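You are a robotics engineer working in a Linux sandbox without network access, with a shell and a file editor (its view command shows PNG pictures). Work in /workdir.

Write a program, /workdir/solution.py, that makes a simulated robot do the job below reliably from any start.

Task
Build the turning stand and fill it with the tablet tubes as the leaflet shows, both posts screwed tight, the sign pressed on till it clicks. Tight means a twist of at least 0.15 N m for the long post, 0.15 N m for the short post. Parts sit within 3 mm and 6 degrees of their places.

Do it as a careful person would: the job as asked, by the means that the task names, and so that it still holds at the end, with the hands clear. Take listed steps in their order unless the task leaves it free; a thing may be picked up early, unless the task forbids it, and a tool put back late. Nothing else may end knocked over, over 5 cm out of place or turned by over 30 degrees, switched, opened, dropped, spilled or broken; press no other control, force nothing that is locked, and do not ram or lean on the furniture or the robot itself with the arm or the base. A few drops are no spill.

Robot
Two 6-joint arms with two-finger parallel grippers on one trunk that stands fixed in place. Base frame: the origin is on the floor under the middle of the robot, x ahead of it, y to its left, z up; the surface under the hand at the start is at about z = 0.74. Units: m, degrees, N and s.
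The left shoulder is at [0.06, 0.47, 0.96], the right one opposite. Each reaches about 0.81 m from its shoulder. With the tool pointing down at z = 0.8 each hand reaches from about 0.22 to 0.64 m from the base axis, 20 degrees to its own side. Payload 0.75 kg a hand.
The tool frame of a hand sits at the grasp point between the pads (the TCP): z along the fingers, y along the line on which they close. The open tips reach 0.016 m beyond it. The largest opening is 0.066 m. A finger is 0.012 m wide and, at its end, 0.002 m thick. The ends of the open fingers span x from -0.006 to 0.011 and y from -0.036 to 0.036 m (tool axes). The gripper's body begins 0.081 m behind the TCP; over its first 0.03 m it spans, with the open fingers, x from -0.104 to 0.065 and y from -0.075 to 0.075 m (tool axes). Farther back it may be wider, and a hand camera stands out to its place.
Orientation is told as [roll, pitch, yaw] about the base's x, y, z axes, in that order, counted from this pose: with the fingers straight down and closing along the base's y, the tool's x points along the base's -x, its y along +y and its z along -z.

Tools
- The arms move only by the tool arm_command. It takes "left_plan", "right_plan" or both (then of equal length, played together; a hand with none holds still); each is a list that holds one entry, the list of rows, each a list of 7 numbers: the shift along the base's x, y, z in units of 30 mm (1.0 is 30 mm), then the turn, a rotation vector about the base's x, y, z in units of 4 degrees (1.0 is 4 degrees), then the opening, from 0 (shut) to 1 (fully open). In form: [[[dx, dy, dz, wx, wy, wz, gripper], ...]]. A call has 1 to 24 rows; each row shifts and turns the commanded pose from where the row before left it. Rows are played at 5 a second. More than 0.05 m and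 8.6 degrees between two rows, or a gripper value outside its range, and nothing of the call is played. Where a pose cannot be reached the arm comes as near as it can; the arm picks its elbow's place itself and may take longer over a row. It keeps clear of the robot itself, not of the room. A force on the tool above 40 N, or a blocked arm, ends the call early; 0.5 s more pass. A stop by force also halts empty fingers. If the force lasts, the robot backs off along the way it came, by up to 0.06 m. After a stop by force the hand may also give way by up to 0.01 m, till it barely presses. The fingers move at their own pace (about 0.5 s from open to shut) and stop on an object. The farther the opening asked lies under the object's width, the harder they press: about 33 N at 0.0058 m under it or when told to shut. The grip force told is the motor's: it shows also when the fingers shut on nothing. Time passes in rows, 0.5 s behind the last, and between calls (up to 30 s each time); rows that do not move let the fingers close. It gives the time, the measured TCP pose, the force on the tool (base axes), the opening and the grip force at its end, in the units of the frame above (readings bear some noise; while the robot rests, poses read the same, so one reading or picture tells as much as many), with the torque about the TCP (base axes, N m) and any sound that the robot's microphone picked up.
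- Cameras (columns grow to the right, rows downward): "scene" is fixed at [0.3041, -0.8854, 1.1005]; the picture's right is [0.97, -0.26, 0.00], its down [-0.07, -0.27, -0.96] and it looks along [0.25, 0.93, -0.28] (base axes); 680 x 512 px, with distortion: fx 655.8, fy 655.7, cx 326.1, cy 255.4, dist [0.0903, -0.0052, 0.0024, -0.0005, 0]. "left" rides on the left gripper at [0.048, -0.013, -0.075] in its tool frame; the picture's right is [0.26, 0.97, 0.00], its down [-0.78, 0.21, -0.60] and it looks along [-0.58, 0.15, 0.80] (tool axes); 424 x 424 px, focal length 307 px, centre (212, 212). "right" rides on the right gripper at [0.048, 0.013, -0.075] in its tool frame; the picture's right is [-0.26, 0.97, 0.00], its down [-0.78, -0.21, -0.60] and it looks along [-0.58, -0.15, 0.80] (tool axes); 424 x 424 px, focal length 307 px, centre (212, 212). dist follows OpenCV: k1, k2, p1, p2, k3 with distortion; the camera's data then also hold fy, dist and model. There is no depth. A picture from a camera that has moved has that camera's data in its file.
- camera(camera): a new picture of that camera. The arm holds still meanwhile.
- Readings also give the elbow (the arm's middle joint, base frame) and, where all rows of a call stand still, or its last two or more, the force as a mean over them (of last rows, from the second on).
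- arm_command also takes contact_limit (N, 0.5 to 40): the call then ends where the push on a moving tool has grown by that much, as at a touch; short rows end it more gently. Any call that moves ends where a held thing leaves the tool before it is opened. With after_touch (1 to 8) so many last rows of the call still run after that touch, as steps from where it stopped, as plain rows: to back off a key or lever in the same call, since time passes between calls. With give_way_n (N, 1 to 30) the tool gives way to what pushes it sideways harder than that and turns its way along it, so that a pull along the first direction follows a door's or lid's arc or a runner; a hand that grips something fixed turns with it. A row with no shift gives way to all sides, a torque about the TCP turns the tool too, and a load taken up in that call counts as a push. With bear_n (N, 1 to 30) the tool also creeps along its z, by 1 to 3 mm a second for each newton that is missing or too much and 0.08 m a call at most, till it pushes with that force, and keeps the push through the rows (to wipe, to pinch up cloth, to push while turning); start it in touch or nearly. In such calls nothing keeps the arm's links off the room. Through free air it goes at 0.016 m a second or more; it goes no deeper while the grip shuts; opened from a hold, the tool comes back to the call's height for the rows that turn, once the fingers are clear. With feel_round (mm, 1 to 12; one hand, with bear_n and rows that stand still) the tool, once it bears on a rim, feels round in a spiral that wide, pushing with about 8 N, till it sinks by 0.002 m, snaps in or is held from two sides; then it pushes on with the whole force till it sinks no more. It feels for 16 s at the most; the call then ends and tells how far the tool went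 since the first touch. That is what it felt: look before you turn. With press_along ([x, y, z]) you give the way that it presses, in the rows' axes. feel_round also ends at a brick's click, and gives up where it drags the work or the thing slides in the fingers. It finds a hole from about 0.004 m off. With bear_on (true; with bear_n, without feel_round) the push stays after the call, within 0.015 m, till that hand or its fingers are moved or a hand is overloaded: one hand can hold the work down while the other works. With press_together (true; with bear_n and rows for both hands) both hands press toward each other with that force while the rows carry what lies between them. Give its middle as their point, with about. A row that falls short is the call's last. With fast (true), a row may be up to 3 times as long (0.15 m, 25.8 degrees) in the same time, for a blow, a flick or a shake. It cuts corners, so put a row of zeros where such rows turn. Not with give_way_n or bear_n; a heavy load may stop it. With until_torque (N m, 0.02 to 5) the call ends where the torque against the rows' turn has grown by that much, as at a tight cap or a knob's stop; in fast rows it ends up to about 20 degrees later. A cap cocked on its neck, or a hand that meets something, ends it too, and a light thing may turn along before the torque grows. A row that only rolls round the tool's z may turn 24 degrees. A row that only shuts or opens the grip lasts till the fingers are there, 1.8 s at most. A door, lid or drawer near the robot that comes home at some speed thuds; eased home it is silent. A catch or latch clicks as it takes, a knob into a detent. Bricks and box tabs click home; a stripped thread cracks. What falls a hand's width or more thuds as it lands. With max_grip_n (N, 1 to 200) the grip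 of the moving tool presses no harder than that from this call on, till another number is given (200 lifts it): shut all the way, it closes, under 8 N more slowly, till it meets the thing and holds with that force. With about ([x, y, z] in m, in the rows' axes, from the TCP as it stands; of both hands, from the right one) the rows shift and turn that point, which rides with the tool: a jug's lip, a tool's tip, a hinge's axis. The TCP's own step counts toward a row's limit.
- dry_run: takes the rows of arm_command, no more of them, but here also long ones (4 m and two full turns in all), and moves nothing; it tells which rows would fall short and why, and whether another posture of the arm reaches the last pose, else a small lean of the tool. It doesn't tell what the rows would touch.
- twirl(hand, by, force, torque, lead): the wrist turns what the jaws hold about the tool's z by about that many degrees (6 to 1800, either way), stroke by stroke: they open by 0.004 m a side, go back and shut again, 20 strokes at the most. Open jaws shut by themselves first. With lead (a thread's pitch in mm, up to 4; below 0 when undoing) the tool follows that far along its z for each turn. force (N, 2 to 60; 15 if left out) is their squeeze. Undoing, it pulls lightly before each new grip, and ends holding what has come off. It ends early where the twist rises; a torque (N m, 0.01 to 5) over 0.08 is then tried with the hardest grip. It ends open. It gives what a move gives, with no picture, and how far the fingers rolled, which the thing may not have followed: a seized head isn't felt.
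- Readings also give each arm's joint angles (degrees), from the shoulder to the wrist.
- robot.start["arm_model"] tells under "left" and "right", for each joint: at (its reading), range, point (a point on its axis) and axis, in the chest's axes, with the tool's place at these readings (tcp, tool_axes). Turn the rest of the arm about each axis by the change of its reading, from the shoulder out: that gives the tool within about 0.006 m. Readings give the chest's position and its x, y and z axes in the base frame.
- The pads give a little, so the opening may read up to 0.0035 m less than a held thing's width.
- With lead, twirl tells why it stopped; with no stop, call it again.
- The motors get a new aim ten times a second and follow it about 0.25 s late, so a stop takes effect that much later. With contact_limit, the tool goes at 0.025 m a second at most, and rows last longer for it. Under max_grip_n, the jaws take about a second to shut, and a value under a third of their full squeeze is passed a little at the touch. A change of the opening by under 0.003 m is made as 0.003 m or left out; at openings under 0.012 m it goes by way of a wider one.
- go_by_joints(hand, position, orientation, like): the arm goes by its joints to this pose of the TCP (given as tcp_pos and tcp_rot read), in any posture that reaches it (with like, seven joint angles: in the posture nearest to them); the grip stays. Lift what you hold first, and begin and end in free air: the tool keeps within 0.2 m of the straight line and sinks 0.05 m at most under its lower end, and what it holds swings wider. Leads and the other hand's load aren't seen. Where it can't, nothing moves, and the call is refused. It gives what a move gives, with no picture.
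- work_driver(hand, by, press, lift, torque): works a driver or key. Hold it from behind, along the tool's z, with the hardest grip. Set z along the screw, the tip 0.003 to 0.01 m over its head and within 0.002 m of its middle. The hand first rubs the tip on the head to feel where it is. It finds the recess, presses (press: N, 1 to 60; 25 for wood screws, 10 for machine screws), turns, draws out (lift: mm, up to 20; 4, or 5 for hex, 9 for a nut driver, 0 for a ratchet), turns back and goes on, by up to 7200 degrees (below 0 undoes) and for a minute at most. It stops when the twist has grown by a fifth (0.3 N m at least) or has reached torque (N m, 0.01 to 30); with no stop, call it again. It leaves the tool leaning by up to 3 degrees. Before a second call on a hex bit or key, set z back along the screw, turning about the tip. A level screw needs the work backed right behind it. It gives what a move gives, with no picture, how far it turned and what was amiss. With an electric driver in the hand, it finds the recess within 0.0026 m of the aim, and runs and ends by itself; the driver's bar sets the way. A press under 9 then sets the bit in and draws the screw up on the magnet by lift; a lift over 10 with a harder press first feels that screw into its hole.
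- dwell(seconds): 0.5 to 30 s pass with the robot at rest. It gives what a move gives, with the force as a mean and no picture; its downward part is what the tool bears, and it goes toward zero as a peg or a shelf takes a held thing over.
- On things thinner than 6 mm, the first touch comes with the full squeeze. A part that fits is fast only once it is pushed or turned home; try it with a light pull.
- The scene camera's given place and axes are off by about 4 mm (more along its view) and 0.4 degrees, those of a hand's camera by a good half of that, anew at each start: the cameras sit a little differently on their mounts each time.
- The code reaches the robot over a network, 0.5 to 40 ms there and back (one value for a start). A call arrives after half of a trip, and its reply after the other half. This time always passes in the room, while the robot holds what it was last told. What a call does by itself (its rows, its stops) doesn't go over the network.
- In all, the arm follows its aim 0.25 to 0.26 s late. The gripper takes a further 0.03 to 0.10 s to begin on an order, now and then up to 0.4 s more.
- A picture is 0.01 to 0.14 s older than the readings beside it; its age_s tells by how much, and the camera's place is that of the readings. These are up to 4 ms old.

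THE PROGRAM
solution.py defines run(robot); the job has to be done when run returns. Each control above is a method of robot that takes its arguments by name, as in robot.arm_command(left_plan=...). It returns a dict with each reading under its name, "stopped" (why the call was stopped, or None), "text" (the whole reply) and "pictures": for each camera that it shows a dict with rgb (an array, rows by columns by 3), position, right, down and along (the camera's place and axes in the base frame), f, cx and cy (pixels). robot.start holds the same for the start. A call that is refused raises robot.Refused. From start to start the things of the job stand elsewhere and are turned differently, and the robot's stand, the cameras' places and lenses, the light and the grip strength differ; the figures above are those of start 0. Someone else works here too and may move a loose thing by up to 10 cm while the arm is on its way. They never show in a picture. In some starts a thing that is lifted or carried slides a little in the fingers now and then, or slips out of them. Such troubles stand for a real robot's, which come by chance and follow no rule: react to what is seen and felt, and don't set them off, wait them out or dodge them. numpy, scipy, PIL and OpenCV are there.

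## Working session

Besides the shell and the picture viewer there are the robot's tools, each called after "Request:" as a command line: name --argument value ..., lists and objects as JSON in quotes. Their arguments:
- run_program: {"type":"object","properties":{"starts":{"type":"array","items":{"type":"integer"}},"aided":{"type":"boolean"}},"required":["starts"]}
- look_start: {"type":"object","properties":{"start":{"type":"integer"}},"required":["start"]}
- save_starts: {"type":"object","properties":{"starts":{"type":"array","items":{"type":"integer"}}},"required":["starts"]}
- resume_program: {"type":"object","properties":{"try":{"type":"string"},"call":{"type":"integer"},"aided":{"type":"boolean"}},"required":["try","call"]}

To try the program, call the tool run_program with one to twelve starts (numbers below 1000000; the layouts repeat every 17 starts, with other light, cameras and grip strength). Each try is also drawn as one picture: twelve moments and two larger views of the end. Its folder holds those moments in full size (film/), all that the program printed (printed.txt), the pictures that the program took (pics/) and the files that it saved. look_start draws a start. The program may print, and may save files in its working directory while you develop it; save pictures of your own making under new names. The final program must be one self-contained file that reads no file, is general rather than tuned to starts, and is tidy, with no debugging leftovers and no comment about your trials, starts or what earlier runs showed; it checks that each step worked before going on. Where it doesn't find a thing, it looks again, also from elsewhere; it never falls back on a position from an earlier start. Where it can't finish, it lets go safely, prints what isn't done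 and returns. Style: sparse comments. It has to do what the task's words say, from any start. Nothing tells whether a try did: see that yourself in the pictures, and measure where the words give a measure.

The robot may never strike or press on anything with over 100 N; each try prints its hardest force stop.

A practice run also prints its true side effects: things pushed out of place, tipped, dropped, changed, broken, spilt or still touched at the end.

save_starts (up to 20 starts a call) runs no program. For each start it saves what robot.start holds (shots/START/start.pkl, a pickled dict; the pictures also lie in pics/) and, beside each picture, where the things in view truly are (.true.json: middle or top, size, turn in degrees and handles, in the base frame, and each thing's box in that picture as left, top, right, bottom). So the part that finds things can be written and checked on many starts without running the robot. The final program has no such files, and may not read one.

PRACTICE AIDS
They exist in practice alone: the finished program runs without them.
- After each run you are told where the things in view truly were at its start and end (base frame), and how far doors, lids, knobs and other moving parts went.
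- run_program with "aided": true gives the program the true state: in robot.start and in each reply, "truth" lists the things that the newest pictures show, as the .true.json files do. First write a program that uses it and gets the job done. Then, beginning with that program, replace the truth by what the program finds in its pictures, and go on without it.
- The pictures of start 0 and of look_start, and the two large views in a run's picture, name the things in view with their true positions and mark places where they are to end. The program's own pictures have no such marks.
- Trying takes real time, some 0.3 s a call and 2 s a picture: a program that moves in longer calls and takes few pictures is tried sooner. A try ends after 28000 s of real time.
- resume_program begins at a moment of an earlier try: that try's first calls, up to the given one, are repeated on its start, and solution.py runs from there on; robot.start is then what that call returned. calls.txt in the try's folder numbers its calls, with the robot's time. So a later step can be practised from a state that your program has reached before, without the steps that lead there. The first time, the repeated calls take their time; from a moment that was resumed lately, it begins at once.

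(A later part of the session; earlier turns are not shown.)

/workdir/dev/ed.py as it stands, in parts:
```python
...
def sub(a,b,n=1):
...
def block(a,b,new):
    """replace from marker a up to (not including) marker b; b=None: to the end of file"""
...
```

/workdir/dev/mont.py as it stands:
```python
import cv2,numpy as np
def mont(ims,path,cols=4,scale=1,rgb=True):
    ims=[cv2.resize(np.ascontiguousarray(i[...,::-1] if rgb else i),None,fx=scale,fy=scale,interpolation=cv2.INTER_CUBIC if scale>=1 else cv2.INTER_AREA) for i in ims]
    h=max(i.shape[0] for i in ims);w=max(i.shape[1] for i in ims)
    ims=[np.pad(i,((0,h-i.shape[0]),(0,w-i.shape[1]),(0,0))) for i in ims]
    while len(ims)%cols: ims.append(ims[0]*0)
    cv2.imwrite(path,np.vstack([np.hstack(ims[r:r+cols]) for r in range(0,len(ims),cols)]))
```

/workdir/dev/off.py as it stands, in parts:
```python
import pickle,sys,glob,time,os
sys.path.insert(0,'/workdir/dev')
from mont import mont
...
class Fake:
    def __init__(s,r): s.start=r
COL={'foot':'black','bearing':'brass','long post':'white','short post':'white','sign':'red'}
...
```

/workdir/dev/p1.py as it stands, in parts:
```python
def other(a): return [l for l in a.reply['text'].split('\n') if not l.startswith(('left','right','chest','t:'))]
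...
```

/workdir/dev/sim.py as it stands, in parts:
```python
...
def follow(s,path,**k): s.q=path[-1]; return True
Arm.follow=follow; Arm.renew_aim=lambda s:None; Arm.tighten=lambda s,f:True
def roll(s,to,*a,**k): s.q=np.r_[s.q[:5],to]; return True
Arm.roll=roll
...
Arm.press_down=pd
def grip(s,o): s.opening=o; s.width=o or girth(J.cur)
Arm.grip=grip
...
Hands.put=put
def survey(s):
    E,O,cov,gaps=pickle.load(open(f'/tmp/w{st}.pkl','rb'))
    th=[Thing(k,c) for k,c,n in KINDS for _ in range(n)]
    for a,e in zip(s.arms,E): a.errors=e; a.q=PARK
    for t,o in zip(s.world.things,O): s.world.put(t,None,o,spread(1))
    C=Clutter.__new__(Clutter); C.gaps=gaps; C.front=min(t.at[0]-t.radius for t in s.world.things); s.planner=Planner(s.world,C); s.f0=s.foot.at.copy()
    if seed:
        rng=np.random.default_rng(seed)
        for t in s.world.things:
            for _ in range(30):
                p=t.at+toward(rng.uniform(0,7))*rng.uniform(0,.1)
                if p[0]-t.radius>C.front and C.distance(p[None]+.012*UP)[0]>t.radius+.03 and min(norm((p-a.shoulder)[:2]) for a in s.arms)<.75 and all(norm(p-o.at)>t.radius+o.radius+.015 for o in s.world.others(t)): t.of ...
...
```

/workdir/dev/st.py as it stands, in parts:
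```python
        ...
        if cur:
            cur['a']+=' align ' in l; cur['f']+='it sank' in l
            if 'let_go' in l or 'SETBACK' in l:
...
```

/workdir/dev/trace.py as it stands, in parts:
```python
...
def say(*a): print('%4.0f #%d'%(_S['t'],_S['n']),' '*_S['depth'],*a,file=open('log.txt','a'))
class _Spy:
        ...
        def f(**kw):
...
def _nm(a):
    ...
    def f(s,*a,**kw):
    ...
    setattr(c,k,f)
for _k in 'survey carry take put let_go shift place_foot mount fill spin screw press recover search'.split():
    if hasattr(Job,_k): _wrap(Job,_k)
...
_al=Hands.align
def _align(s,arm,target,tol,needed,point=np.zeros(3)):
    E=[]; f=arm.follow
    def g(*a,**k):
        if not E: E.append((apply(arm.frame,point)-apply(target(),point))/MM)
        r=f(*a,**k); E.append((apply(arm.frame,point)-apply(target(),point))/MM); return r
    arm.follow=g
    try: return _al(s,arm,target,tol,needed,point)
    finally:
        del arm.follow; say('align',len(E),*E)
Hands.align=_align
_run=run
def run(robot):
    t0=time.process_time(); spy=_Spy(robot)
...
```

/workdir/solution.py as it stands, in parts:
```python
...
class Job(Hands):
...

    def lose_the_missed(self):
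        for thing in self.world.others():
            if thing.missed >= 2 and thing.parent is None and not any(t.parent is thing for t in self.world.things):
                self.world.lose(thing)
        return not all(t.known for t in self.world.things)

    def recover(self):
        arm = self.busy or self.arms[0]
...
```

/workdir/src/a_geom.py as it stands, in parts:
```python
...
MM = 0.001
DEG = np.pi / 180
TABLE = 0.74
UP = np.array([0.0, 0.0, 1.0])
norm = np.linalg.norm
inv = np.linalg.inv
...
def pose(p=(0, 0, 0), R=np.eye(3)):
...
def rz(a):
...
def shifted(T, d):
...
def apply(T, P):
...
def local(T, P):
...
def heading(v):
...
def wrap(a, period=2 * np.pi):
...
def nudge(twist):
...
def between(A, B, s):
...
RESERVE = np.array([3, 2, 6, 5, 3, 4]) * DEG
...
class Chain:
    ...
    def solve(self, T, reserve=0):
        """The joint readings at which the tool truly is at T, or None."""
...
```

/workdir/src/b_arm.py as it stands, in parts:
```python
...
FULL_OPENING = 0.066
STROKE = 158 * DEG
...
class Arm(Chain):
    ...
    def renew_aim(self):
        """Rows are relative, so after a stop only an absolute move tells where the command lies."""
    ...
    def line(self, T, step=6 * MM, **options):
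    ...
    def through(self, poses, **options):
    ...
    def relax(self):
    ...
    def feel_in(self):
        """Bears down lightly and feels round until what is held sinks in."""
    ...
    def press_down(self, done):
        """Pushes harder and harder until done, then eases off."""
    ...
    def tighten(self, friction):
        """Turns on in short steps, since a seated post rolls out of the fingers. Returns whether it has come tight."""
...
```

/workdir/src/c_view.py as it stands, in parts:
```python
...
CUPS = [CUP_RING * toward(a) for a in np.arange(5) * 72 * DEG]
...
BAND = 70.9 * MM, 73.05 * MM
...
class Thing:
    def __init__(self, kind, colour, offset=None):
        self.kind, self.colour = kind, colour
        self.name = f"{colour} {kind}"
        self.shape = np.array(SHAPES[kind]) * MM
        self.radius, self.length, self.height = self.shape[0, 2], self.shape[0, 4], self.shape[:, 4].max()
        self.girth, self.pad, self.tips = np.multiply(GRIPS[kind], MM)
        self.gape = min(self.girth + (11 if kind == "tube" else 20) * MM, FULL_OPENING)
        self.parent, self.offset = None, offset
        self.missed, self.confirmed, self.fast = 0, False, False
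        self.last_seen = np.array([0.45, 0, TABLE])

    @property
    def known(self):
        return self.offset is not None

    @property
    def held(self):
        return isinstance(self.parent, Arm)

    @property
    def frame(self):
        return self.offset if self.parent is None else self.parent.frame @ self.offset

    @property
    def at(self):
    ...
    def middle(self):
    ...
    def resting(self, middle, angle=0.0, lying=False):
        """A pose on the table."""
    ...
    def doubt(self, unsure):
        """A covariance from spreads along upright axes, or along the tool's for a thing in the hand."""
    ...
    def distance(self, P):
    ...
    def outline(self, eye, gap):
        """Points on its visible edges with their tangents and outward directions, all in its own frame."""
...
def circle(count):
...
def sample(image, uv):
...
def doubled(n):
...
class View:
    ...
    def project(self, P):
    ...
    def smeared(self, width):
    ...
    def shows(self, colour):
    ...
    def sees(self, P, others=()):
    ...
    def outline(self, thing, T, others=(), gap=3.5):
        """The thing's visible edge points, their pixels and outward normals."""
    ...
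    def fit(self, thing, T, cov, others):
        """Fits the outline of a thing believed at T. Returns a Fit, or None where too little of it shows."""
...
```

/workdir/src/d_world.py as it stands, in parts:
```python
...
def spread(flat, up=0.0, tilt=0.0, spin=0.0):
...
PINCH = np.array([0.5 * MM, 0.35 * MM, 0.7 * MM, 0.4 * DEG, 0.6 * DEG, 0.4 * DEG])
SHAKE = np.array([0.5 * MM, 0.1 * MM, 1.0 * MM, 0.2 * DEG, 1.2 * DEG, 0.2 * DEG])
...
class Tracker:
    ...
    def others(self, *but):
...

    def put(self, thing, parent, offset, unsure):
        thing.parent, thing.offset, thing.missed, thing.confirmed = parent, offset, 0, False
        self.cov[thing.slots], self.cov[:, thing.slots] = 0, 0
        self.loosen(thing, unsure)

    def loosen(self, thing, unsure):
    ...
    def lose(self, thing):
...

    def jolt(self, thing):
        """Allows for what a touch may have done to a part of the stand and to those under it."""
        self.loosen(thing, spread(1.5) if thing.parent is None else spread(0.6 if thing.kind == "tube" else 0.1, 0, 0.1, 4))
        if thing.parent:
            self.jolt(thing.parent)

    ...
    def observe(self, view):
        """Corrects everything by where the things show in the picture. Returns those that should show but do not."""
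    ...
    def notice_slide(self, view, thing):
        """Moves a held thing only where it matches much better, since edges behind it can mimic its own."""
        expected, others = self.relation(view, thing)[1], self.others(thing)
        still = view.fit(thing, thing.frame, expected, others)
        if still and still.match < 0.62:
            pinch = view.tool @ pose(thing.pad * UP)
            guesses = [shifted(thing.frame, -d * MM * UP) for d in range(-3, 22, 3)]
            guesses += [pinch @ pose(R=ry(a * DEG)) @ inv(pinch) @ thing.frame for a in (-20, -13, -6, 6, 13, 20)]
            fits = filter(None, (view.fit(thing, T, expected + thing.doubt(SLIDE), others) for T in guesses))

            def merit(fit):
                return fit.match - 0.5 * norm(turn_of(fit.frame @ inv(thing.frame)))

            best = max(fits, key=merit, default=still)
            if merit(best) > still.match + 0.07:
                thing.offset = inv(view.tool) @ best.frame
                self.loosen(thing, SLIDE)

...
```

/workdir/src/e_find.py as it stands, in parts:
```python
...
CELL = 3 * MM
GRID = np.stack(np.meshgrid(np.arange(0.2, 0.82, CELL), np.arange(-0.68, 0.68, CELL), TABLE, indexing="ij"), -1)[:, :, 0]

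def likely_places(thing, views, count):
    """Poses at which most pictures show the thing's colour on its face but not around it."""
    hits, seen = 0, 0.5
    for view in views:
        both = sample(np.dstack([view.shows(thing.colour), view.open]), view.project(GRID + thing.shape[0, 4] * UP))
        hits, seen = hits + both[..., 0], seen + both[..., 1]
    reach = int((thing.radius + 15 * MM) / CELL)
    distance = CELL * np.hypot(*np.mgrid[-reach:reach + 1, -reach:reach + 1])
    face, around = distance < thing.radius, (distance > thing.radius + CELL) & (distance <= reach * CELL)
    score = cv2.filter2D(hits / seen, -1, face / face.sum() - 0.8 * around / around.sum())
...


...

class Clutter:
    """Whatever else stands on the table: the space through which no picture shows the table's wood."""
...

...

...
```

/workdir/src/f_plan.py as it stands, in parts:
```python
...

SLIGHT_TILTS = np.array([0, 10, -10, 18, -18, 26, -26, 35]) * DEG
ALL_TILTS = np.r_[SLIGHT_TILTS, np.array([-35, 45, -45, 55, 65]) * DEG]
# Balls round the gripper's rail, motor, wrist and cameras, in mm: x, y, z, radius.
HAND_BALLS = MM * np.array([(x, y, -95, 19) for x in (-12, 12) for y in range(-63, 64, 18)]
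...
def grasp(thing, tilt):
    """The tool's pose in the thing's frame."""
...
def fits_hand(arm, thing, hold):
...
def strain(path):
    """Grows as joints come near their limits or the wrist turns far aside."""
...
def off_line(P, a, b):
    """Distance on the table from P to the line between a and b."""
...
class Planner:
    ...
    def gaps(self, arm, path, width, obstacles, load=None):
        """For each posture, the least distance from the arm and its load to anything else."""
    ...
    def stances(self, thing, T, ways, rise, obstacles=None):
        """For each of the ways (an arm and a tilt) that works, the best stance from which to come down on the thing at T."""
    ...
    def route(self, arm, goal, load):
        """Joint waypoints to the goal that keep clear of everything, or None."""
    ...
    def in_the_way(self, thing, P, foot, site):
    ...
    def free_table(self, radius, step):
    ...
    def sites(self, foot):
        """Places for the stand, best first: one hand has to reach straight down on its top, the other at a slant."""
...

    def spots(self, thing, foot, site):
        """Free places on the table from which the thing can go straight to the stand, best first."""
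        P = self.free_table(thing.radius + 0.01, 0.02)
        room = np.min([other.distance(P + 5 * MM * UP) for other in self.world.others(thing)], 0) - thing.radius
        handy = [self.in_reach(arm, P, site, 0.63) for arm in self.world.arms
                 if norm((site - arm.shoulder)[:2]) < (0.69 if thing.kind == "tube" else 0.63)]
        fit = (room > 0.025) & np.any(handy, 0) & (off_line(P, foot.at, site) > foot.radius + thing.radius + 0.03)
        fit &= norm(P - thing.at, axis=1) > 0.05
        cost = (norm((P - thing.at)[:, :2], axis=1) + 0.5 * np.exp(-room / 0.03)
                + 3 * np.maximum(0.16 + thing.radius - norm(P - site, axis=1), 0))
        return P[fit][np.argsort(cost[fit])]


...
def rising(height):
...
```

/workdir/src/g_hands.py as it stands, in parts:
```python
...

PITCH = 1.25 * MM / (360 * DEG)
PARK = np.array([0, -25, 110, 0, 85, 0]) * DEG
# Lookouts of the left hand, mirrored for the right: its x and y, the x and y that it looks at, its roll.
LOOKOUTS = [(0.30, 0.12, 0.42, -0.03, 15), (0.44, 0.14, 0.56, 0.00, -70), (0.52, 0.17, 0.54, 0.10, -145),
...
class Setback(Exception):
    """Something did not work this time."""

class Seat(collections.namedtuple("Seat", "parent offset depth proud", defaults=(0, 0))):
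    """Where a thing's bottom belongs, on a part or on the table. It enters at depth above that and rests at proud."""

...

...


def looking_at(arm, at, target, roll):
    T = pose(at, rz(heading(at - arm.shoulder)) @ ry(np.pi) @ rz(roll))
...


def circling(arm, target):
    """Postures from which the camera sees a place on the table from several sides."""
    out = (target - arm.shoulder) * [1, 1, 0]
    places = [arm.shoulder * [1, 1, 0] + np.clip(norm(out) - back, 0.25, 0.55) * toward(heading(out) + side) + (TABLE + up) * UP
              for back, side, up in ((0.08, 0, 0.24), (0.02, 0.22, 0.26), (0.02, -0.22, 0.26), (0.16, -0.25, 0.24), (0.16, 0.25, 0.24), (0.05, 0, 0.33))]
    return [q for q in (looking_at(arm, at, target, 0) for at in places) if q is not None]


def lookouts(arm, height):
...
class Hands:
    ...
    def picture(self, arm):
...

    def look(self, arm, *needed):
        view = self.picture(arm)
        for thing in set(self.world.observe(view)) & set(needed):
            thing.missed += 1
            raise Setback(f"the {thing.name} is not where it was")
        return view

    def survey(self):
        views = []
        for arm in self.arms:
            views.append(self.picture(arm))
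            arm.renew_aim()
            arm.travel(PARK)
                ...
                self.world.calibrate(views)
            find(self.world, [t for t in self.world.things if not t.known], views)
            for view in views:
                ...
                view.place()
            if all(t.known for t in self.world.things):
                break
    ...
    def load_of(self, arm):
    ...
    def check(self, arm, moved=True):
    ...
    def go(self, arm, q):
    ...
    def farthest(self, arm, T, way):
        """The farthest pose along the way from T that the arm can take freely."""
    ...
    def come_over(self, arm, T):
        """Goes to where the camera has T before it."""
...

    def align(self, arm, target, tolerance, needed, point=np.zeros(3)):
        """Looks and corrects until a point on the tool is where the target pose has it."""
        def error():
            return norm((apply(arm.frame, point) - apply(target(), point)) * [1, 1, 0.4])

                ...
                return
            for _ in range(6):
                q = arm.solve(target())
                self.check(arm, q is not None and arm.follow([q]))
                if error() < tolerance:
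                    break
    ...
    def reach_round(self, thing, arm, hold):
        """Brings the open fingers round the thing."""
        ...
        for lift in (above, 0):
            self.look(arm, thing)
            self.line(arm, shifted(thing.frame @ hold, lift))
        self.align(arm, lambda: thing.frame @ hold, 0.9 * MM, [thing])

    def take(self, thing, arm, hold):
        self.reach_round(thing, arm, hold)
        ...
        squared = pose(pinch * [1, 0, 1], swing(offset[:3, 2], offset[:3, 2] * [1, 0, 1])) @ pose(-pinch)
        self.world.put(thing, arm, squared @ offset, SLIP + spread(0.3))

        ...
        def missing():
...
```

```bash
cd /workdir; cat > /tmp/e.py <<'EOF'
import sys; sys.path.insert(0,'/workdir/dev')
from ed import *
sub('still.match < 0.62','still.match < 0.7')
# ---- finding
block('def likely_places','class Clutter','''def likely_places(thing, views, lying):
    """Poses at which most pictures show the thing's colour on its face but not around it."""
    hits, seen = 0, 0.5
    for view in views:
        uv = view.project(GRID + (thing.radius if lying else thing.length) * UP)
        both = sample(np.dstack([view.shows(thing.colour), view.open]), uv)
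        hits, seen = hits + both[..., 0], seen + both[..., 1]
    reach = int((max(thing.radius, lying * thing.length / 2) + 15 * MM) / CELL)
    x, y = CELL * np.mgrid[-reach:reach + 1, -reach:reach + 1]
    angles, scores = np.arange(0, 180 if lying else 1, 10) * DEG, []
    for angle in angles:
        along, across = abs(rz(-angle)[:2, :2] @ np.stack([x, y], 1)).swapaxes(0, 1)
        outside = np.maximum(along - thing.length / 2, across - thing.radius) if lying else np.hypot(x, y) - thing.radius
        face, around = outside < 0, (outside > CELL) & (outside < 15 * MM)
        scores.append(cv2.filter2D(hits / seen, -1, face / face.sum() - 0.8 * around / around.sum()))
    score, angle = np.max(scores, 0), angles[np.argmax(scores, 0)]
    peaks = (score == ndimage.maximum_filter(score, int((thing.radius + 15 * MM) / CELL))) & (score > 0.22)
    return [thing.resting(GRID[peaks][i], angle[peaks][i], lying) for i in np.argsort(-score[peaks])[:8]]


def turned_best(probe, views):
    """The probe's pose, turned on the table to where its edges show best."""
    def evidence(T):
        outlines = [(view, *view.outline(probe, T)) for view in views]
        return sum((sample(view.smeared(3), uv) * doubled(n)).sum() for view, _, uv, n in outlines)

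    angles = range(0, 72, 8) if probe.kind == "turntable" else range(0, 360, 15) if probe.lying else [0]
    return max((probe.resting(probe.middle, probe.angle + a * DEG, probe.lying) for a in angles), key=evidence)


def cap_first(tube, views):
    """The pose of a lying tube, end for end if need be: the band round it is at the cap's end."""
    def paleness(T):
        P = apply(T, tube.radius * circle(24)[9:16, None] + (np.mean(BAND) + np.arange(-4, 4.1, 0.5)[:, None] * MM) * UP)
        profiles = [np.percentile(sample(view.light, view.project(P)), 25, axis=0) for view in views if view.sees(P[3]).all()]
        return sum(np.log((profile.max() + 5) / (np.median(profile) + 5)) for profile in profiles)

    return max((tube.resting(tube.middle, tube.angle + a, True) for a in (0, np.pi)), key=paleness)


def examine(probe, views, others):
    """Fits the probe to the pictures. Returns how well it matches."""
    face = probe.middle + (0.7 * probe.radius * circle(8) + (probe.radius if probe.lying else probe.length / 2) * UP)
    views = sorted((v for v in views if v.sees(face, others).mean() > 0.6), key=lambda v: norm(v.eye - probe.at))[:5]
    probe.offset = turned_best(probe, views)
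    for unsure in [spread(4, 0, 0, 6)] * (1 + probe.lying) + [spread(1.5, 0, 0, 2)]:
        if probe.lying and probe.kind == "tube":
            probe.offset = cap_first(probe, views)
        cov = probe.doubt(unsure)
        fits = list(filter(None, (view.fit(probe, probe.frame, cov, others) for view in views)))
        if not fits:
            return 0
        info, pull = (sum(getattr(f, name) * f.match ** 2 for f in fits) for name in ("info", "pull"))
        probe.offset = probe.offset @ nudge(cov @ np.linalg.solve(np.eye(6) + info @ cov, pull))
    return sum(f.match for f in fits) / (len(fits) + 0.3)


def find(world, views, fallen=False):
    """Looks on the table for the missing things and enters those that it finds."""
    for kind, colour in dict.fromkeys((t.kind, t.colour) for t in world.missing()):
        alike = [t for t in world.missing() if (t.kind, t.colour) == (kind, colour)]
        postures = {False, fallen and alike[0].length > alike[0].radius}
        probes = [Thing(kind, colour, T) for lying in postures for T in likely_places(alike[0], views, lying)]
        tried = [(examine(probe, views, world.others()), probe) for probe in probes if is_vacant(world, probe)]
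        for match, probe in sorted(tried, key=lambda found: -found[0]):
            if alike and match > 0.45 and is_vacant(world, probe):
                world.put(alike.pop(), None, probe.resting(probe.middle, probe.angle, probe.lying), spread(3, 0, 0, 3))


def is_vacant(world, probe):
    return all(other.distance(probe.middle[None])[0] > probe.radius / 2 for other in world.others())


''')
sub('''    @property
    def headroom(self):''','''    @property
    def angle(self):
        return heading(self.frame[:3, 2 if self.lying else 0])

    @property
    def headroom(self):''')
sub('''    def put(self, thing, parent, offset, unsure):''','''    def missing(self):
        return [t for t in self.things if not t.known]

    def put(self, thing, parent, offset, unsure):''')
sub('''    def jolt(self, thing):''','''    def lose_the_missed(self):
        for thing in self.others():
            if thing.missed >= 2 and thing.parent is None and not any(t.parent is thing for t in self.things):
                self.lose(thing)
        return self.missing()

    def jolt(self, thing):''')
# ---- planning
sub('''SLIGHT_TILTS = np.array([0, 10, -10, 18, -18, 26, -26, 35]) * DEG
ALL_TILTS = np.r_[SLIGHT_TILTS, np.array([-35, 45, -45, 55, 65]) * DEG]
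''','''# Angles between the fingers and a thing's axis. For fitting it, the camera has to see it from the side.
FITTING_TILTS = np.array([0, 10, -10, 18, 26, 35]) * DEG
ALL_TILTS = np.r_[FITTING_TILTS, np.array([-18, -26, -35, 45, -45, 55, 65]) * DEG]
RIGHTING_TILTS = np.array([45, 55, 65, -40, -47, -55]) * DEG
CROSS_TILTS = np.r_[RIGHTING_TILTS, np.array([78, 90, 105, 120, 135, -70, -90, -110, -125]) * DEG]
''')
sub('''        P = self.free_table(thing.radius + 0.01, 0.02)
        room = np.min([other.distance(P + 5 * MM * UP) for other in self.world.others(thing)], 0) - thing.radius
''','''        radius = max(thing.radius, lying * (thing.height - thing.length / 2))
        P = self.free_table(radius + 0.01, 0.02)
        room = np.min([other.distance(P + 5 * MM * UP) for other in self.world.others(thing)], 0) - radius
''')
sub('def spots(self, thing, foot, site):','def spots(self, thing, foot, site, lying=False):')
sub('(off_line(P, foot.at, site) > foot.radius + thing.radius + 0.03)','(off_line(P, foot.at, site) > foot.radius + radius + 0.03)')
sub('+ 3 * np.maximum(0.16 + thing.radius - norm(P - site, axis=1), 0))','+ 3 * np.maximum(0.16 + radius - norm(P - site, axis=1), 0) + 3 * np.maximum(self.clutter.front + 0.09 - P[:, 0], 0))')
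# ---- hands
block('class Seat(','def looking_at','''class Seat(collections.namedtuple("Seat", "parent offset depth pilot proud", defaults=(0, 0, 0))):
    """Where a thing belongs, on a part or on the table. Coming down, it passes a loose pilot, enters the close fit
    at depth above its place, and rests at proud."""

    @property
    def frame(self):
        return self.offset if self.parent is None else self.parent.frame @ self.offset

    def above(self, height):
        return shifted(self.frame, height * (UP if self.parent is None else self.frame[:3, 2]))

    def rise(self, thing):
        return max(self.depth + self.pilot + 18 * MM, thing.headroom)


''')
block('    def look(self, arm, *needed):','    def survey','''    def look(self, arm, *needed):
        view = self.picture(arm)
        for thing in set(self.world.observe(view)) & set(needed):
            thing.missed += 1
            raise Setback(f"the {thing.name} is not where it was")
        return view

    def look_at_load(self, arm):
        self.world.loosen(self.load_of(arm), SHAKE)
        self.look(arm)

''')
sub('find(self.world, [t for t in self.world.things if not t.known], views)','find(self.world, views)')
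sub('if all(t.known for t in self.world.things):','if not self.world.missing():')
sub('''            for _ in range(6):
                q = arm.solve(target())
                self.check(arm, q is not None and arm.follow([q]))
''','''            for _ in range(6):
                self.check(arm, arm.through([target()]))
''')
sub('''            self.look(arm, thing)
            self.line(arm, shifted(thing.frame @ hold, lift))
''','''            self.look(arm, thing)
            for moved in self.world.lose_the_missed():
                raise Setback(f"the {moved.name} is not where it was")
            self.line(arm, shifted(thing.frame @ hold, lift))
''')
block('        self.world.put(thing, arm, squared @ offset',None,'''        self.world.put(thing, arm, squared @ offset, PINCH)

    def let_go(self, arm, seat):
        thing = self.load_of(arm)
        arm.relax()
        spin = pose(R=rz(heading((inv(seat.frame) @ thing.frame)[:3, 0])))
        arm.grip(thing.gape)
        if seat.parent is None:
            self.world.put(thing, None, thing.resting(thing.middle, thing.angle, thing.lying), spread(2.5, 0, 0, 3))
        else:
            play = 0.8 if thing.kind == "tube" else 0.3
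            self.world.put(thing, seat.parent, shifted(seat.offset @ spin, seat.proud * UP), spread(play, 0.3, play, 4))
        self.withdraw(arm, thing.headroom)
        self.confirm(arm, thing)

    def withdraw(self, arm, rise):
        self.line(arm, self.farthest(arm, arm.frame, rise * UP))
        self.line(arm, self.farthest(arm, arm.frame, -0.06 * arm.frame[:3, 2]), 15 * MM)
        self.look(arm)

    def confirm(self, arm, thing):
        """Makes sure that the thing is seen where it is believed to be."""
        for q in circling(arm, thing.at):
            if not thing.confirmed:
                self.look_from(arm, q)
        if not thing.confirmed:
            self.world.lose(thing)
            raise Setback(f"the {thing.name} is not where it was put")

    def carry(self, thing, stance, seat):
        arm = stance.arm
        self.take(thing, arm, stance.hold)
        self.line(arm, self.farthest(arm, arm.frame, 0.11 * UP), 12 * MM)
        self.look_at_load(arm)
        self.put(arm, seat)

    def put(self, arm, seat):
        thing = self.load_of(arm)
        stance = self.planner.stance(arm, thing, seat.frame, inv(thing.offset), rising(seat.rise(thing)))
        if not stance:
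            raise Setback(f"the {thing.name} cannot be put in place as it is held")
        spin = stance.hold @ thing.offset

        def over(height):
            return seat.above(height) @ spin @ inv(thing.offset)

        self.come_over(arm, over(seat.depth + seat.pilot + 18 * MM))
        self.look_at_load(arm)
        if seat.parent is None:
            self.line(arm, over(5 * MM))
            self.look(arm)
            self.line(arm, over(-2 * MM), 3 * MM, learn=False)
        elif not any(self.insert(arm, thing, seat, over, feel) for feel in (False, True, True)):
            raise Setback(f"the {thing.name} does not go in")
        self.let_go(arm, seat)

    def insert(self, arm, thing, seat, over, feel):
        """Lowers the thing into its seat. Where it lands on the rim instead, it is lifted off again."""
        def height():
            return local(seat.frame, thing.at)[2]

        gates = [(seat.depth + seat.pilot, 1.3 * MM)] * (seat.pilot > 0) + [(seat.depth, (0.75 if thing.kind == "tube" else 0.55) * MM)]
        for gate, tolerance in gates:
            self.line(arm, over(gate + 4 * MM))
            self.align(arm, functools.partial(over, gate + 4 * MM), tolerance, [seat.parent, thing], thing)
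        rim = seat.depth - 3 * MM
        for stop in [*np.arange(seat.depth - 9 * MM, seat.proud + 3 * MM, -14 * MM), seat.proud - 2 * MM]:
            self.line(arm, over(stop), 4 * MM, learn=False)
            if feel and height() > rim:
                arm.feel_in()
                self.check(arm)
            if height() > min(stop + 7 * MM, rim):
                break
        self.world.jolt(seat.parent)
        self.look_at_load(arm)
        if height() < max(seat.proud + 3 * MM, seat.depth - 8 * MM):
            return True
        self.line(arm, shifted(arm.frame, (seat.depth + seat.pilot + 18 * MM - height()) * UP), learn=False)
        if not arm.aim_known:
            arm.renew_aim()
        self.world.jolt(seat.parent)
        self.look_at_load(arm)
        return False

    def set_down(self, arm, seats):
        thing = self.load_of(arm)
        for seat in seats:
            if self.planner.stance(arm, thing, seat.frame, inv(thing.offset), rising(seat.rise(thing))):
                return self.put(arm, seat)
        raise Setback(f"there is no place to set the {thing.name} down")

    def look_from(self, arm, q):
        """A list with the view from that posture, or an empty one where the arm cannot get there."""
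        load = self.load_of(arm)
        if self.planner.gaps(arm, [q], FULL_OPENING, self.world.others(load), load)[0] < 0.025 or not self.planner.route(arm, q, load):
            return []
        self.go(arm, q)
        if not load and arm.opening < FULL_OPENING:
            arm.grip(FULL_OPENING)
        return [self.look(arm)]

    def search(self):
        """Looks for what is missing: first round where it was, then over the whole table."""
        last = self.world.missing()[0].last_seen * [1, 1, 0] + TABLE * UP
        arms = sorted(self.arms, key=lambda arm: (bool(self.load_of(arm)), norm(last - arm.shoulder)))
        views = []
        for arm, q in [(arms[0], q) for q in circling(arms[0], last)] + [(arm, q) for arm in arms for q in lookouts(arm, 0.31)]:
            views += self.look_from(arm, q)
            if len(views) >= 3:
                self.world.lose_the_missed()
                find(self.world, views, fallen=True)
                if not self.world.missing():
                    return
        raise Setback(f"the {self.world.missing()[0].name} is nowhere to be seen")
''')
sub('''    def align(self, arm, target, tolerance, needed, point=np.zeros(3)):
        """Looks and corrects until a point on the tool is where the target pose has it."""
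        def error():
''','''    def align(self, arm, target, tolerance, needed, load=None):
        """Looks and corrects until the tool, or the bottom of its load, is where the target pose has it."""
        def error():
            point = load.offset[:3, 3] if load else np.zeros(3)
''')
sub('''    """Postures from which the camera sees a place on the table from several sides."""''','''    """Postures from which the camera sees a place from several sides."""''')
sub('''+ (TABLE + up) * UP
''','''+ ((TABLE + target[2]) / 2 + up) * UP
''')
EOF
python3 /tmp/e.py
cat > src/h_job.py <<'EOF'


# ---------------------------------------------------------------- the job

Step = collections.namedtuple("Step", "name done do")
Plan = collections.namedtuple("Plan", "cost key stance seat")


class Job(Hands):
    def __init__(self, robot):
        self.foot, bearing, sign = Thing("foot", "black"), Thing("bearing", "brass"), Thing("sign", "red")
        lower, upper = Thing("turntable", "orange"), Thing("turntable", "blue")
        long, short = Thing("long post", "white"), Thing("short post", "white")
        self.tubes = {deck: [Thing("tube", deck.colour) for _ in CUPS] for deck in (lower, upper)}
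        super().__init__(robot, [self.foot, lower, upper, *self.tubes[lower], *self.tubes[upper], sign, long, short, bearing])
        self.site = None
        self.tried = collections.Counter()
        self.steps = [
            Step("bring the foot within reach", self.foot_in_place, self.place_foot),
            self.mounting(bearing, self.foot, 18, depth=47, pilot=12),
            self.mounting(lower, self.foot, 28, depth=37, pilot=12),
            self.mounting(long, self.foot, 66, depth=11, proud=5),
            Step("screw the long post tight", lambda: long.fast, lambda: self.screw(long, 66 * MM)),
            *self.filling(lower),
            self.mounting(upper, long, 90, depth=37, pilot=12),
            self.mounting(short, long, 128, depth=11, proud=5),
            Step("screw the short post tight", lambda: short.fast, lambda: self.screw(short, 128 * MM)),
            *self.filling(upper),
            self.mounting(sign, short, 75, depth=14, proud=1),
            Step("press the sign till it clicks", lambda: sign.fast, lambda: self.press(sign)),
        ]

    def mounting(self, thing, parent, height, **fit):
        seat = Seat(parent, pose(height * MM * UP), **{name: size * MM for name, size in fit.items()})
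        return Step(f"put the {thing.name} on", lambda: thing.parent is parent, lambda: self.mount(thing, seat))

    def filling(self, deck):
        return [Step(f"put {deck.colour} tube {n} in", lambda n=n: len(self.loaded(deck)) >= n, lambda: self.fill(deck))
                for n in range(1, len(CUPS) + 1)]

    def loaded(self, deck):
        return [tube for tube in self.tubes[deck] if tube.parent is deck]

    def takes(self, thing, tilts):
        return self.planner.stances(thing, thing.frame, itertools.product(self.arms, tilts), thing.headroom)

    def plans(self, thing, takes, seats):
        """Ways to carry the thing to one of the first seats that work. A way costs more each time that it is tried."""
        plans = []
        for seat in seats:
            for way, put in self.planner.stances(thing, seat.frame, takes, seat.rise(thing)).items():
                key = (thing, seat.parent, *way)
                cost = takes[way].cost + put.cost + 0.3 * (put.arm is not self.busy) + self.tried[key]
                plans.append(Plan(cost, key, takes[way], seat))
            if len(plans) > 8 and seat.parent is None:
                break
        return plans

    def carry_out(self, plans):
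        if plans:
            _, key, stance, seat = min(plans, key=lambda plan: plan.cost)
            self.tried[key] += 1
            self.carry(key[0], stance, seat)
        return bool(plans)

    def table_seats(self, thing, count, lying=False):
        """Free places on the table; a lying thing is to point at the nearer arm, which can then right it."""
        return [Seat(None, thing.resting(spot, lying * heading(self.nearest_arm(spot).shoulder - spot), lying))
                for spot in self.planner.spots(thing, self.foot, self.site, lying)[:count]]

    def shift(self, things):
        """Stands one of the things where it is out of the way and easy to take; failing that, makes room for it."""
        loose = [t for t in self.world.others(self.foot, *things) if t.parent is None and norm(t.middle - things[0].middle) < 0.16]
        for thing in things + sorted(loose, key=lambda t: t.distance(things[0].middle[None])[0]):
            takes = self.takes(thing, RIGHTING_TILTS if thing.lying else ALL_TILTS)
            if self.carry_out(self.plans(thing, takes, self.table_seats(thing, 60))):
                return
            if thing.lying and self.carry_out(self.plans(thing, self.takes(thing, CROSS_TILTS), self.table_seats(thing, 60, True))):
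                return
        raise Setback(f"the {things[0].name} cannot be taken")

    def nearest_arm(self, place):
        return min(self.arms, key=lambda arm: norm(arm.shoulder - place))

    def foot_in_place(self):
        return any(t.parent is self.foot for t in self.world.things) or (
            self.foot.fast and self.foot.known and norm(self.foot.at - self.site) < 0.02)

    def place_foot(self):
        foot, planner = self.foot, self.planner

        def drag(site, obstacles):
            def sweep(tool):
                there = shifted(tool, site - foot.at)
                return rising(foot.headroom)(tool) + [between(tool, there, s) for s in (0.25, 0.5, 0.75)] + rising(foot.headroom)(there)

            found = (planner.stance(arm, foot, foot.frame, grasp(foot, tilt), sweep, obstacles)
                     for arm in self.arms for tilt in ALL_TILTS if fits_hand(arm, foot, grasp(foot, tilt)))
            return min(filter(None, found), key=lambda stance: stance.cost, default=None)

        for site in planner.sites(foot)[:60]:
            blockers = [t for t in self.world.others(foot) if planner.in_the_way(t, t.at, foot, site)]
            stance = drag(site, self.world.others(foot, *blockers))
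            if stance:
                break
        else:
            raise Setback("there is no room for the stand")
        self.site = site
        if blockers:
            return self.shift(blockers)
        if norm(site - foot.at) > 0.01:
            self.take(foot, stance.arm, stance.hold)
            stance.arm.drag((site - foot.at) * [1, 1, 0])
            self.let_go(stance.arm, Seat(None, foot.frame))
        self.site = foot.at
        foot.fast = norm((foot.at - self.nearest_arm(foot.at).shoulder)[:2]) < 0.522

    def mount(self, thing, seat):
        if not self.carry_out(self.plans(thing, self.takes(thing, FITTING_TILTS), [seat])):
            self.shift([thing])

    def fill(self, deck):
        cups = [Seat(deck, pose(cup + 3 * MM * UP), 18 * MM) for cup in CUPS
                if all(norm(tube.offset[:3, 3] - cup) > 0.02 for tube in self.loaded(deck))]
        takes = {tube: self.takes(tube, FITTING_TILTS) for tube in self.tubes[deck] if tube.parent is None}
        loose = sorted(takes, key=lambda tube: -len(takes[tube]))
        loaders = [arm for arm in self.arms if any(a is arm for a, _ in takes[loose[0]])]
        if not (any(self.carry_out(self.plans(tube, takes[tube], cups)) for tube in loose)
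                or any(self.spin(deck, cups, arm) for arm in loaders)):
            self.shift(loose)

    def spin(self, deck, cups, loader):
        """Turns the turntable by one of its tubes so that an empty cup comes round to the arm that loads it."""
        facing = heading(loader.shoulder - deck.at)
        needed = min((wrap(facing - heading(cup.frame[:3, 3] - deck.at)) for cup in cups), key=abs)
        obstacles, options = self.world.others(deck, *self.loaded(deck)), []

        def arc(tool, angle, rows):
            return [deck.frame @ pose(R=rz(a)) @ inv(deck.frame) @ tool for a in np.linspace(0, angle, rows)]

        for arm, tube, tilt, most in itertools.product(self.arms, self.loaded(deck), (18, 27, 36, 45), (90, 75, 60, 45, 30)):
            angle = np.clip(needed, -most * DEG, most * DEG)
            hold = pose(R=rz(heading(local(tube.frame, deck.at)))) @ grasp(tube, tilt * DEG)
            tools = arc(tube.frame @ hold, angle, 5)
            path = [arm.solve(shifted(tool, lift * UP)) for tool in tools for lift in (0, tube.headroom)]
            if abs(angle) > 20 * DEG and all(q is not None for q in path):
                gap = self.planner.gaps(arm, path, tube.gape, obstacles).min()
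                if gap > 3 * MM:
                    cost = strain(path) + 3 * np.exp(-gap / (5 * MM)) + 0.5 * (arm is not loader) - 2 * abs(angle)
                    options.append((cost, arm, tube, hold, angle))
        if not options:
            return False
        _, arm, tube, hold, angle = min(options, key=lambda option: option[0])
        self.reach_round(tube, arm, hold)
        arm.grip(tube.girth + 1 * MM)
        before = heading(apply(arm.frame, inv(hold)[:3, 3]) - deck.at)
        arm.through(arc(tube.frame @ hold, angle, 3 + int(abs(angle) / (4 * DEG))), learn=False)
        deck.offset = deck.offset @ pose(R=rz(heading(apply(arm.frame, inv(hold)[:3, 3]) - deck.at) - before))
        arm.grip(tube.gape)
        self.world.jolt(tube)
        self.withdraw(arm, tube.headroom)
        return True

    def screw(self, post, home):
        """Turns the post down in strokes till it is tight at the height of home."""
        arm = self.nearest_arm(post.at)

        def hold(roll):
            ahead = pose(R=rz(heading(-local(post.frame, arm.shoulder)))) @ grasp(post, 0)
            q = arm.solve(post.frame @ ahead, RESERVE)
            self.check(arm, q is not None)
            return ahead @ pose(R=rz(roll - q[5]))

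        self.reach_round(post, arm, hold(0))
        frictions = []
        while not post.fast and len(frictions) < 9:
            if not arm.aim_known:
                arm.renew_aim()
            self.check(arm, arm.roll(-STROKE, 18 * DEG))
            frictions.append(-arm.twist)
            self.align(arm, lambda: post.frame @ hold(-STROKE), 0.5 * MM, [post])
            arm.grip(0)
            before = arm.q[5]
            if post.turned < FREE_RUN:
                arm.roll(min(arm.aim[5] + FREE_RUN - post.turned, STROKE), 13.5 * DEG, until_torque=0.18)
            tight = arm.tighten(np.median(frictions))
            post.turned += arm.q[5] - before
            post.offset[2, 3] = home + PITCH * max(THREAD - post.turned, 0)
            arm.grip(post.gape)
            self.world.jolt(post)
            post.fast = tight and post.turned > FREE_RUN - 90 * DEG
        self.look(arm)
        self.withdraw(arm, post.headroom)
        if not post.fast:
            raise Setback(f"the {post.name} does not get tight")

    def press(self, sign):
        def clicked():
            return any("snap" in arm.heard for arm in self.arms)

        if not clicked():
            takes = self.takes(sign, ALL_TILTS)
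            if not takes:
                raise Setback("the sign is out of reach")
            _, arm, hold = min(takes.values(), key=lambda stance: stance.cost + 5 * abs(stance.hold[2, 0]))
            self.reach_round(sign, arm, hold)
            arm.grip(0)
            arm.press_down(clicked)
            arm.grip(sign.gape)
            self.world.jolt(sign.parent)
            self.withdraw(arm, sign.headroom)
        if not clicked():
            raise Setback("the sign did not click")
        sign.fast = True

    def get_clear(self):
        """Frees the hand from wherever a setback has left it."""
        arm = self.busy or self.arms[0]
        if self.load_of(arm) is self.foot:
            return self.let_go(arm, Seat(None, self.foot.frame))
        if not self.load_of(arm) and arm.opening < arm.width:
            arm.grip(arm.width + 11 * MM)
        arm.line(self.farthest(arm, arm.frame, 0.08 * UP), 10 * MM, learn=False)
        self.check(arm)
        self.look(arm)

    def empty_hands(self):
        for arm in filter(self.load_of, self.arms):
            thing = self.load_of(arm)
            self.set_down(arm, self.table_seats(thing, 150) + self.table_seats(thing, 150 * thing.lying, True))

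    def advance(self, upset):
        """Does the one thing that is next."""
        if upset:
            self.get_clear()
        if self.world.lose_the_missed():
            self.search()
        self.empty_hands()
        fallen = [t for t in self.world.others() if t.lying]
        if fallen and self.site is not None:
            self.shift(fallen)
        else:
            self.undone()[0].do()

    def undone(self):
        return [step for step in self.steps if not step.done()]

    def work(self):
        self.survey()
        rounds, setbacks, upset = collections.Counter(), collections.Counter(), False
        while self.undone():
            step = self.undone()[0]
            rounds[step] += 1
            if rounds[step] > 20 or setbacks[step] > 6:
                return
            try:
                self.advance(upset)
                upset = False
            except (Setback, self.robot.Refused) as setback:
                print("Setback:", setback)
                setbacks[step] += 1
                upset = True

    def finish(self):
        if self.busy:
            if self.undone():
                self.get_clear()
                self.empty_hands()
            self.go(self.busy, PARK)


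def run(robot):
    job = Job(robot)
    for stage in (job.work, job.finish):
        try:
            stage()
        except (Setback, robot.Refused) as setback:
            print("Setback:", setback)
    undone = [step.name for step in job.undone()]
    print("Not done: " + "; ".join(undone) if undone else "The stand is built and filled.")
EOF
cd dev; sed -i 's/girth(J.cur)/J.cur.girth/; s/gape(t)/t.gape/; s/^Hands.look=.*/Hands.look=lambda s,*a:None\nHands.confirm=lambda s,*a:None/' sim.py; sed -i 's/    def __init__(s,r): s.start=r$/    Refused=KeyboardInterrupt\n    def __init__(s,r): s.start=r/' off.py
python3 - <<'EOF'
s=open('trace.py').read()
s=s.replace("def _align(s,arm,target,tol,needed,point=np.zeros(3)):\n    E=[]","def _align(s,arm,target,tol,needed,load=None):\n    point=load.offset[:3,3] if load else np.zeros(3); E=[]").replace("needed,point)\n","needed,load)\n")
s=s.replace("say('align',len(E),*E)","say('align',len(E),*E[:1],*E[-1:])")
s=s.replace("'survey carry take put let_go shift place_foot mount fill spin screw press recover search'","'survey carry take put insert let_go shift place_foot mount fill spin screw press get_clear search look_from'")
s=s.replace("    def g(*a,**k):\n","    def g(*a,**k):\n        point=load.offset[:3,3] if load else np.zeros(3)\n")
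s=s.replace("_run=run\n","""_find=find
def find(w,*a,**k):
    m=w.missing(); _find(w,*a,**k)
    if k: say('find',*['%s %s %s'%(_nm(t),t.middle/MM,'lying %.0f'%(t.angle/DEG) if t.lying else 'up') for t in m if t.known])
_run=run
""")
open('trace.py','w').write(s)
s=open('st.py').read().replace("' align ' in l","' insert ' in l"); open('st.py','w').write(s)
EOF
(python3 sim.py 17 18 19 20 21 22 23 24 > /tmp/s1.txt 2>&1 & python3 sim.py 25 26 27 28 29 30 31 32 33 > /tmp/s2.txt 2>&1; wait); cat /tmp/s1.txt /tmp/s2.txt
```

```text
Traceback (most recent call last):
  File "/workdir/dev/sim.py", line 42, in <module>
    EV.clear(); t0=time.time(); J=Job(Fake(START)); J.work()
                                                    ~~~~~~^^
  File "/workdir/src/h_job.py", line 257, in work
    self.advance(upset)
    ~~~~~~~~~~~~^^^^^^^
  File "/workdir/src/h_job.py", line 243, in advance
    self.undone()[0].do()
    ~~~~~~~~~~~~~~~~~~~^^
  File "/workdir/src/h_job.py", line 23, in <lambda>
    Step("screw the long post tight", lambda: long.fast, lambda: self.screw(long, 66 * MM)),
                                                                 ~~~~~~~~~~^^^^^^^^^^^^^^^
  File "/workdir/src/h_job.py", line 184, in screw
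    if post.turned < FREE_RUN:
       ^^^^^^^^^^^
AttributeError: 'Thing' object has no attribute 'turned'
Traceback (most recent call last):
  File "/workdir/dev/sim.py", line 42, in <module>
    EV.clear(); t0=time.time(); J=Job(Fake(START)); J.work()
                                                    ~~~~~~^^
  File "/workdir/src/h_job.py", line 257, in work
    self.advance(upset)
    ~~~~~~~~~~~~^^^^^^^
  File "/workdir/src/h_job.py", line 243, in advance
    self.undone()[0].do()
    ~~~~~~~~~~~~~~~~~~~^^
  File "/workdir/src/h_job.py", line 23, in <lambda>
    Step("screw the long post tight", lambda: long.fast, lambda: self.screw(long, 66 * MM)),
                                                                 ~~~~~~~~~~^^^^^^^^^^^^^^^
  File "/workdir/src/h_job.py", line 184, in screw
    if post.turned < FREE_RUN:
       ^^^^^^^^^^^
AttributeError: 'Thing' object has no attribute 'turned'
```

```bash
cd /workdir/dev; cat > /tmp/e.py <<'EOF'
import sys; sys.path.insert(0,'/workdir/dev')
from ed import *
sub('''        self.missed, self.confirmed, self.fast = 0, False, False
''','''        self.missed, self.confirmed = 0, False
        self.turned, self.fast = 0, False
''')
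sub('''PITCH = 1.25 * MM / (360 * DEG)
''','')
sub('''Step = collections''','''PITCH = 1.25 * MM / (360 * DEG)
THREAD, FREE_RUN = 1440 * DEG, 1400 * DEG
Step = collections''')
EOF
python3 /tmp/e.py; sed -i 's/^def roll(s,to,\*a,\*\*k): s.q=np.r_\[s.q\[:5\],to\]; return True/def roll(s,to,*a,**k): s.q=s.aim=np.r_[s.q[:5],to]; return True/' sim.py
(python3 sim.py 17 18 19 20 21 22 23 24 > /tmp/s1.txt 2>&1 & python3 sim.py 25 26 27 28 29 30 31 32 33 > /tmp/s2.txt 2>&1; wait); cat /tmp/s1.txt /tmp/s2.txt
```

```text
17 12s slide 0.16 [ 0.50  0.64] foR26 beL0 tuL0 loL10 @L0 oR26 oR26 oR35 ~R36 oR26 oR35 tuL10 shL18 @L0 bR18 bR26 ~L18 bR18 bR35 ~L18 bR35 siL18 !L0
18 13s slide 0.08 [ 0.60  0.50] foR0 beL18 tuL10 loL18 @R0 oR26 oR26 oR26 oR18 oR-10 tuL18 shL26 @R0 bR0 bR0 bR10 bR10 bR18 siL26 !R0
19 14s slide 0.24 [ 0.51  0.59] [tuR26] [bR0] foR10 beL0 tuR18 loL18 @L0 oL26 oR26 oR18 oR18 ~R27 oR26 tuL35 shL35 @L0 bR10 bR18 bR26 ~R27 bR10 ~R27 bR10 siL10 !L10
20 13s slide 0.20 [ 0.51  0.62] [oR18] [bR10] foR35 beL-10 tuL0 loL0 @L0 oL26 oR26 oR26 oR26 ~R27 oR18 tuL10 shL10 @L0 bR18 bR26 bR26 ~L18 bR18 ~R36 bR18 siL10 !L10
Setback: the orange tube cannot be taken
Setback: the orange tube cannot be taken
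Setback: the orange tube cannot be taken
Setback: the orange tube cannot be taken
Setback: the orange tube cannot be taken
Setback: the orange tube cannot be taken
Setback: the orange tube cannot be taken
21 5s slide 0.19 [ 0.51  0.65] [tuL0] [oR10] foR35 beL0 tuL0 loL26 @L0 oR26 oR26 oR26 ~R36 oR35
22 12s slide 0.09 [ 0.59  0.51] [oR0] foR10 beL18 tuL10 loL18 @R0 oR26 oR26 oR26 oR-10 oL35 tuL18 shL26 @R0 bR18 bR10 bR0 bR10 bR-10 siL26 !R10
23 11s slide 0.07 [ 0.50  0.61] [tuL10] foL10 beL0 tuL18 loL10 @L0 oR26 oR18 oR18 ~R27 oR26 ~R27 oR26 tuL18 shL10 @L0 bR10 bR18 bR35 bR35 ~R27 bR18 siR35 !L10
24 9s slide 0.05 [ 0.51  0.63] foL10 beL-10 tuL0 loL10 @L0 oR26 oR26 oR18 oL35 ~L27 oR18 tuL26 shL10 @L0 bL10 bR18 bR18 ~L18 bR18 bR35 siL10 !L10
25 16s slide 0.03 [ 0.61  0.51] foR0 beL18 tuL10 loL18 @R0 oR26 oR26 oR26 oR18 [oL45] oL26 tuL26 shL26 @R0 bR0 bR10 bR0 bR0 bR18 siL35 !R0
26 11s slide 0.05 [ 0.46  0.65] foL0 beL0 tuL0 loL0 @L0 oL26 oL26 oR26 oL35 ~R36 oR35 tuL18 shL0 @L0 bL26 bR26 bR35 bR35 ~L18 bR35 siL10 !L0
27 10s slide 0.04 [ 0.50  0.61] foL10 beL-10 tuL0 loL10 @L0 oR26 oR26 oR26 ~R27 oR26 oR26 tuL18 shL35 @L0 bR18 bR18 bR35 bL26 ~R27 bR35 siL10 !L0
28 10s slide 0.00 [ 0.49  0.63] beL0 tuL0 loL0 @L0 oL26 oR18 oR26 oL26 ~R27 oR26 tuL10 shL10 @L0 bR18 bR26 bR35 bL26 ~L18 bR26 siL0 !L0
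29 13s slide 0.22 [ 0.50  0.62] [tuL0] [bR10] foR10 beL26 tuL0 loL10 @L0 oL26 oR26 oR18 oR26 ~L27 oR18 tuL18 shL10 @L0 bL10 bR18 bR26 ~L18 bR18 ~R36 bR18 siL18 !L0
30 12s slide 0.10 [ 0.51  0.62] [bR10] foL10 beL0 tuL0 loL0 @L0 oL26 oR26 oR26 ~R27 oR26 ~R27 oR26 tuL10 shL35 @L0 bR18 bR26 bR35 ~R45 bR26 ~R36 bR26 siL18 !L10
31 11s slide 0.08 [ 0.51  0.62] [oR10] foL10 beL0 tuL0 loL10 @L0 oL26 oL26 oR26 oL26 oR35 tuL10 shL10 @L0 bR18 bR18 bR35 ~L18 bR18 ~L18 bR26 siL10 !L10
32 13s slide 0.05 [ 0.49  0.63] [bL0] foL10 beL-10 tuL0 loL10 @L0 oL26 oL26 oL26 oR26 ~R27 oR26 tuL10 shL10 @L0 bR18 bL0 bR26 bL18 bL10 siL10 !L0
33 14s slide 0.12 [ 0.68  0.49] foR18 beL35 tuL35 loL35 @R0 oR26 oR26 oR26 oR-10 oR18 tuL35 [shL0] shR18 @R0 bR18 bL35 bR0 bR0 bR-10 [siL10] siR18 !R0
```

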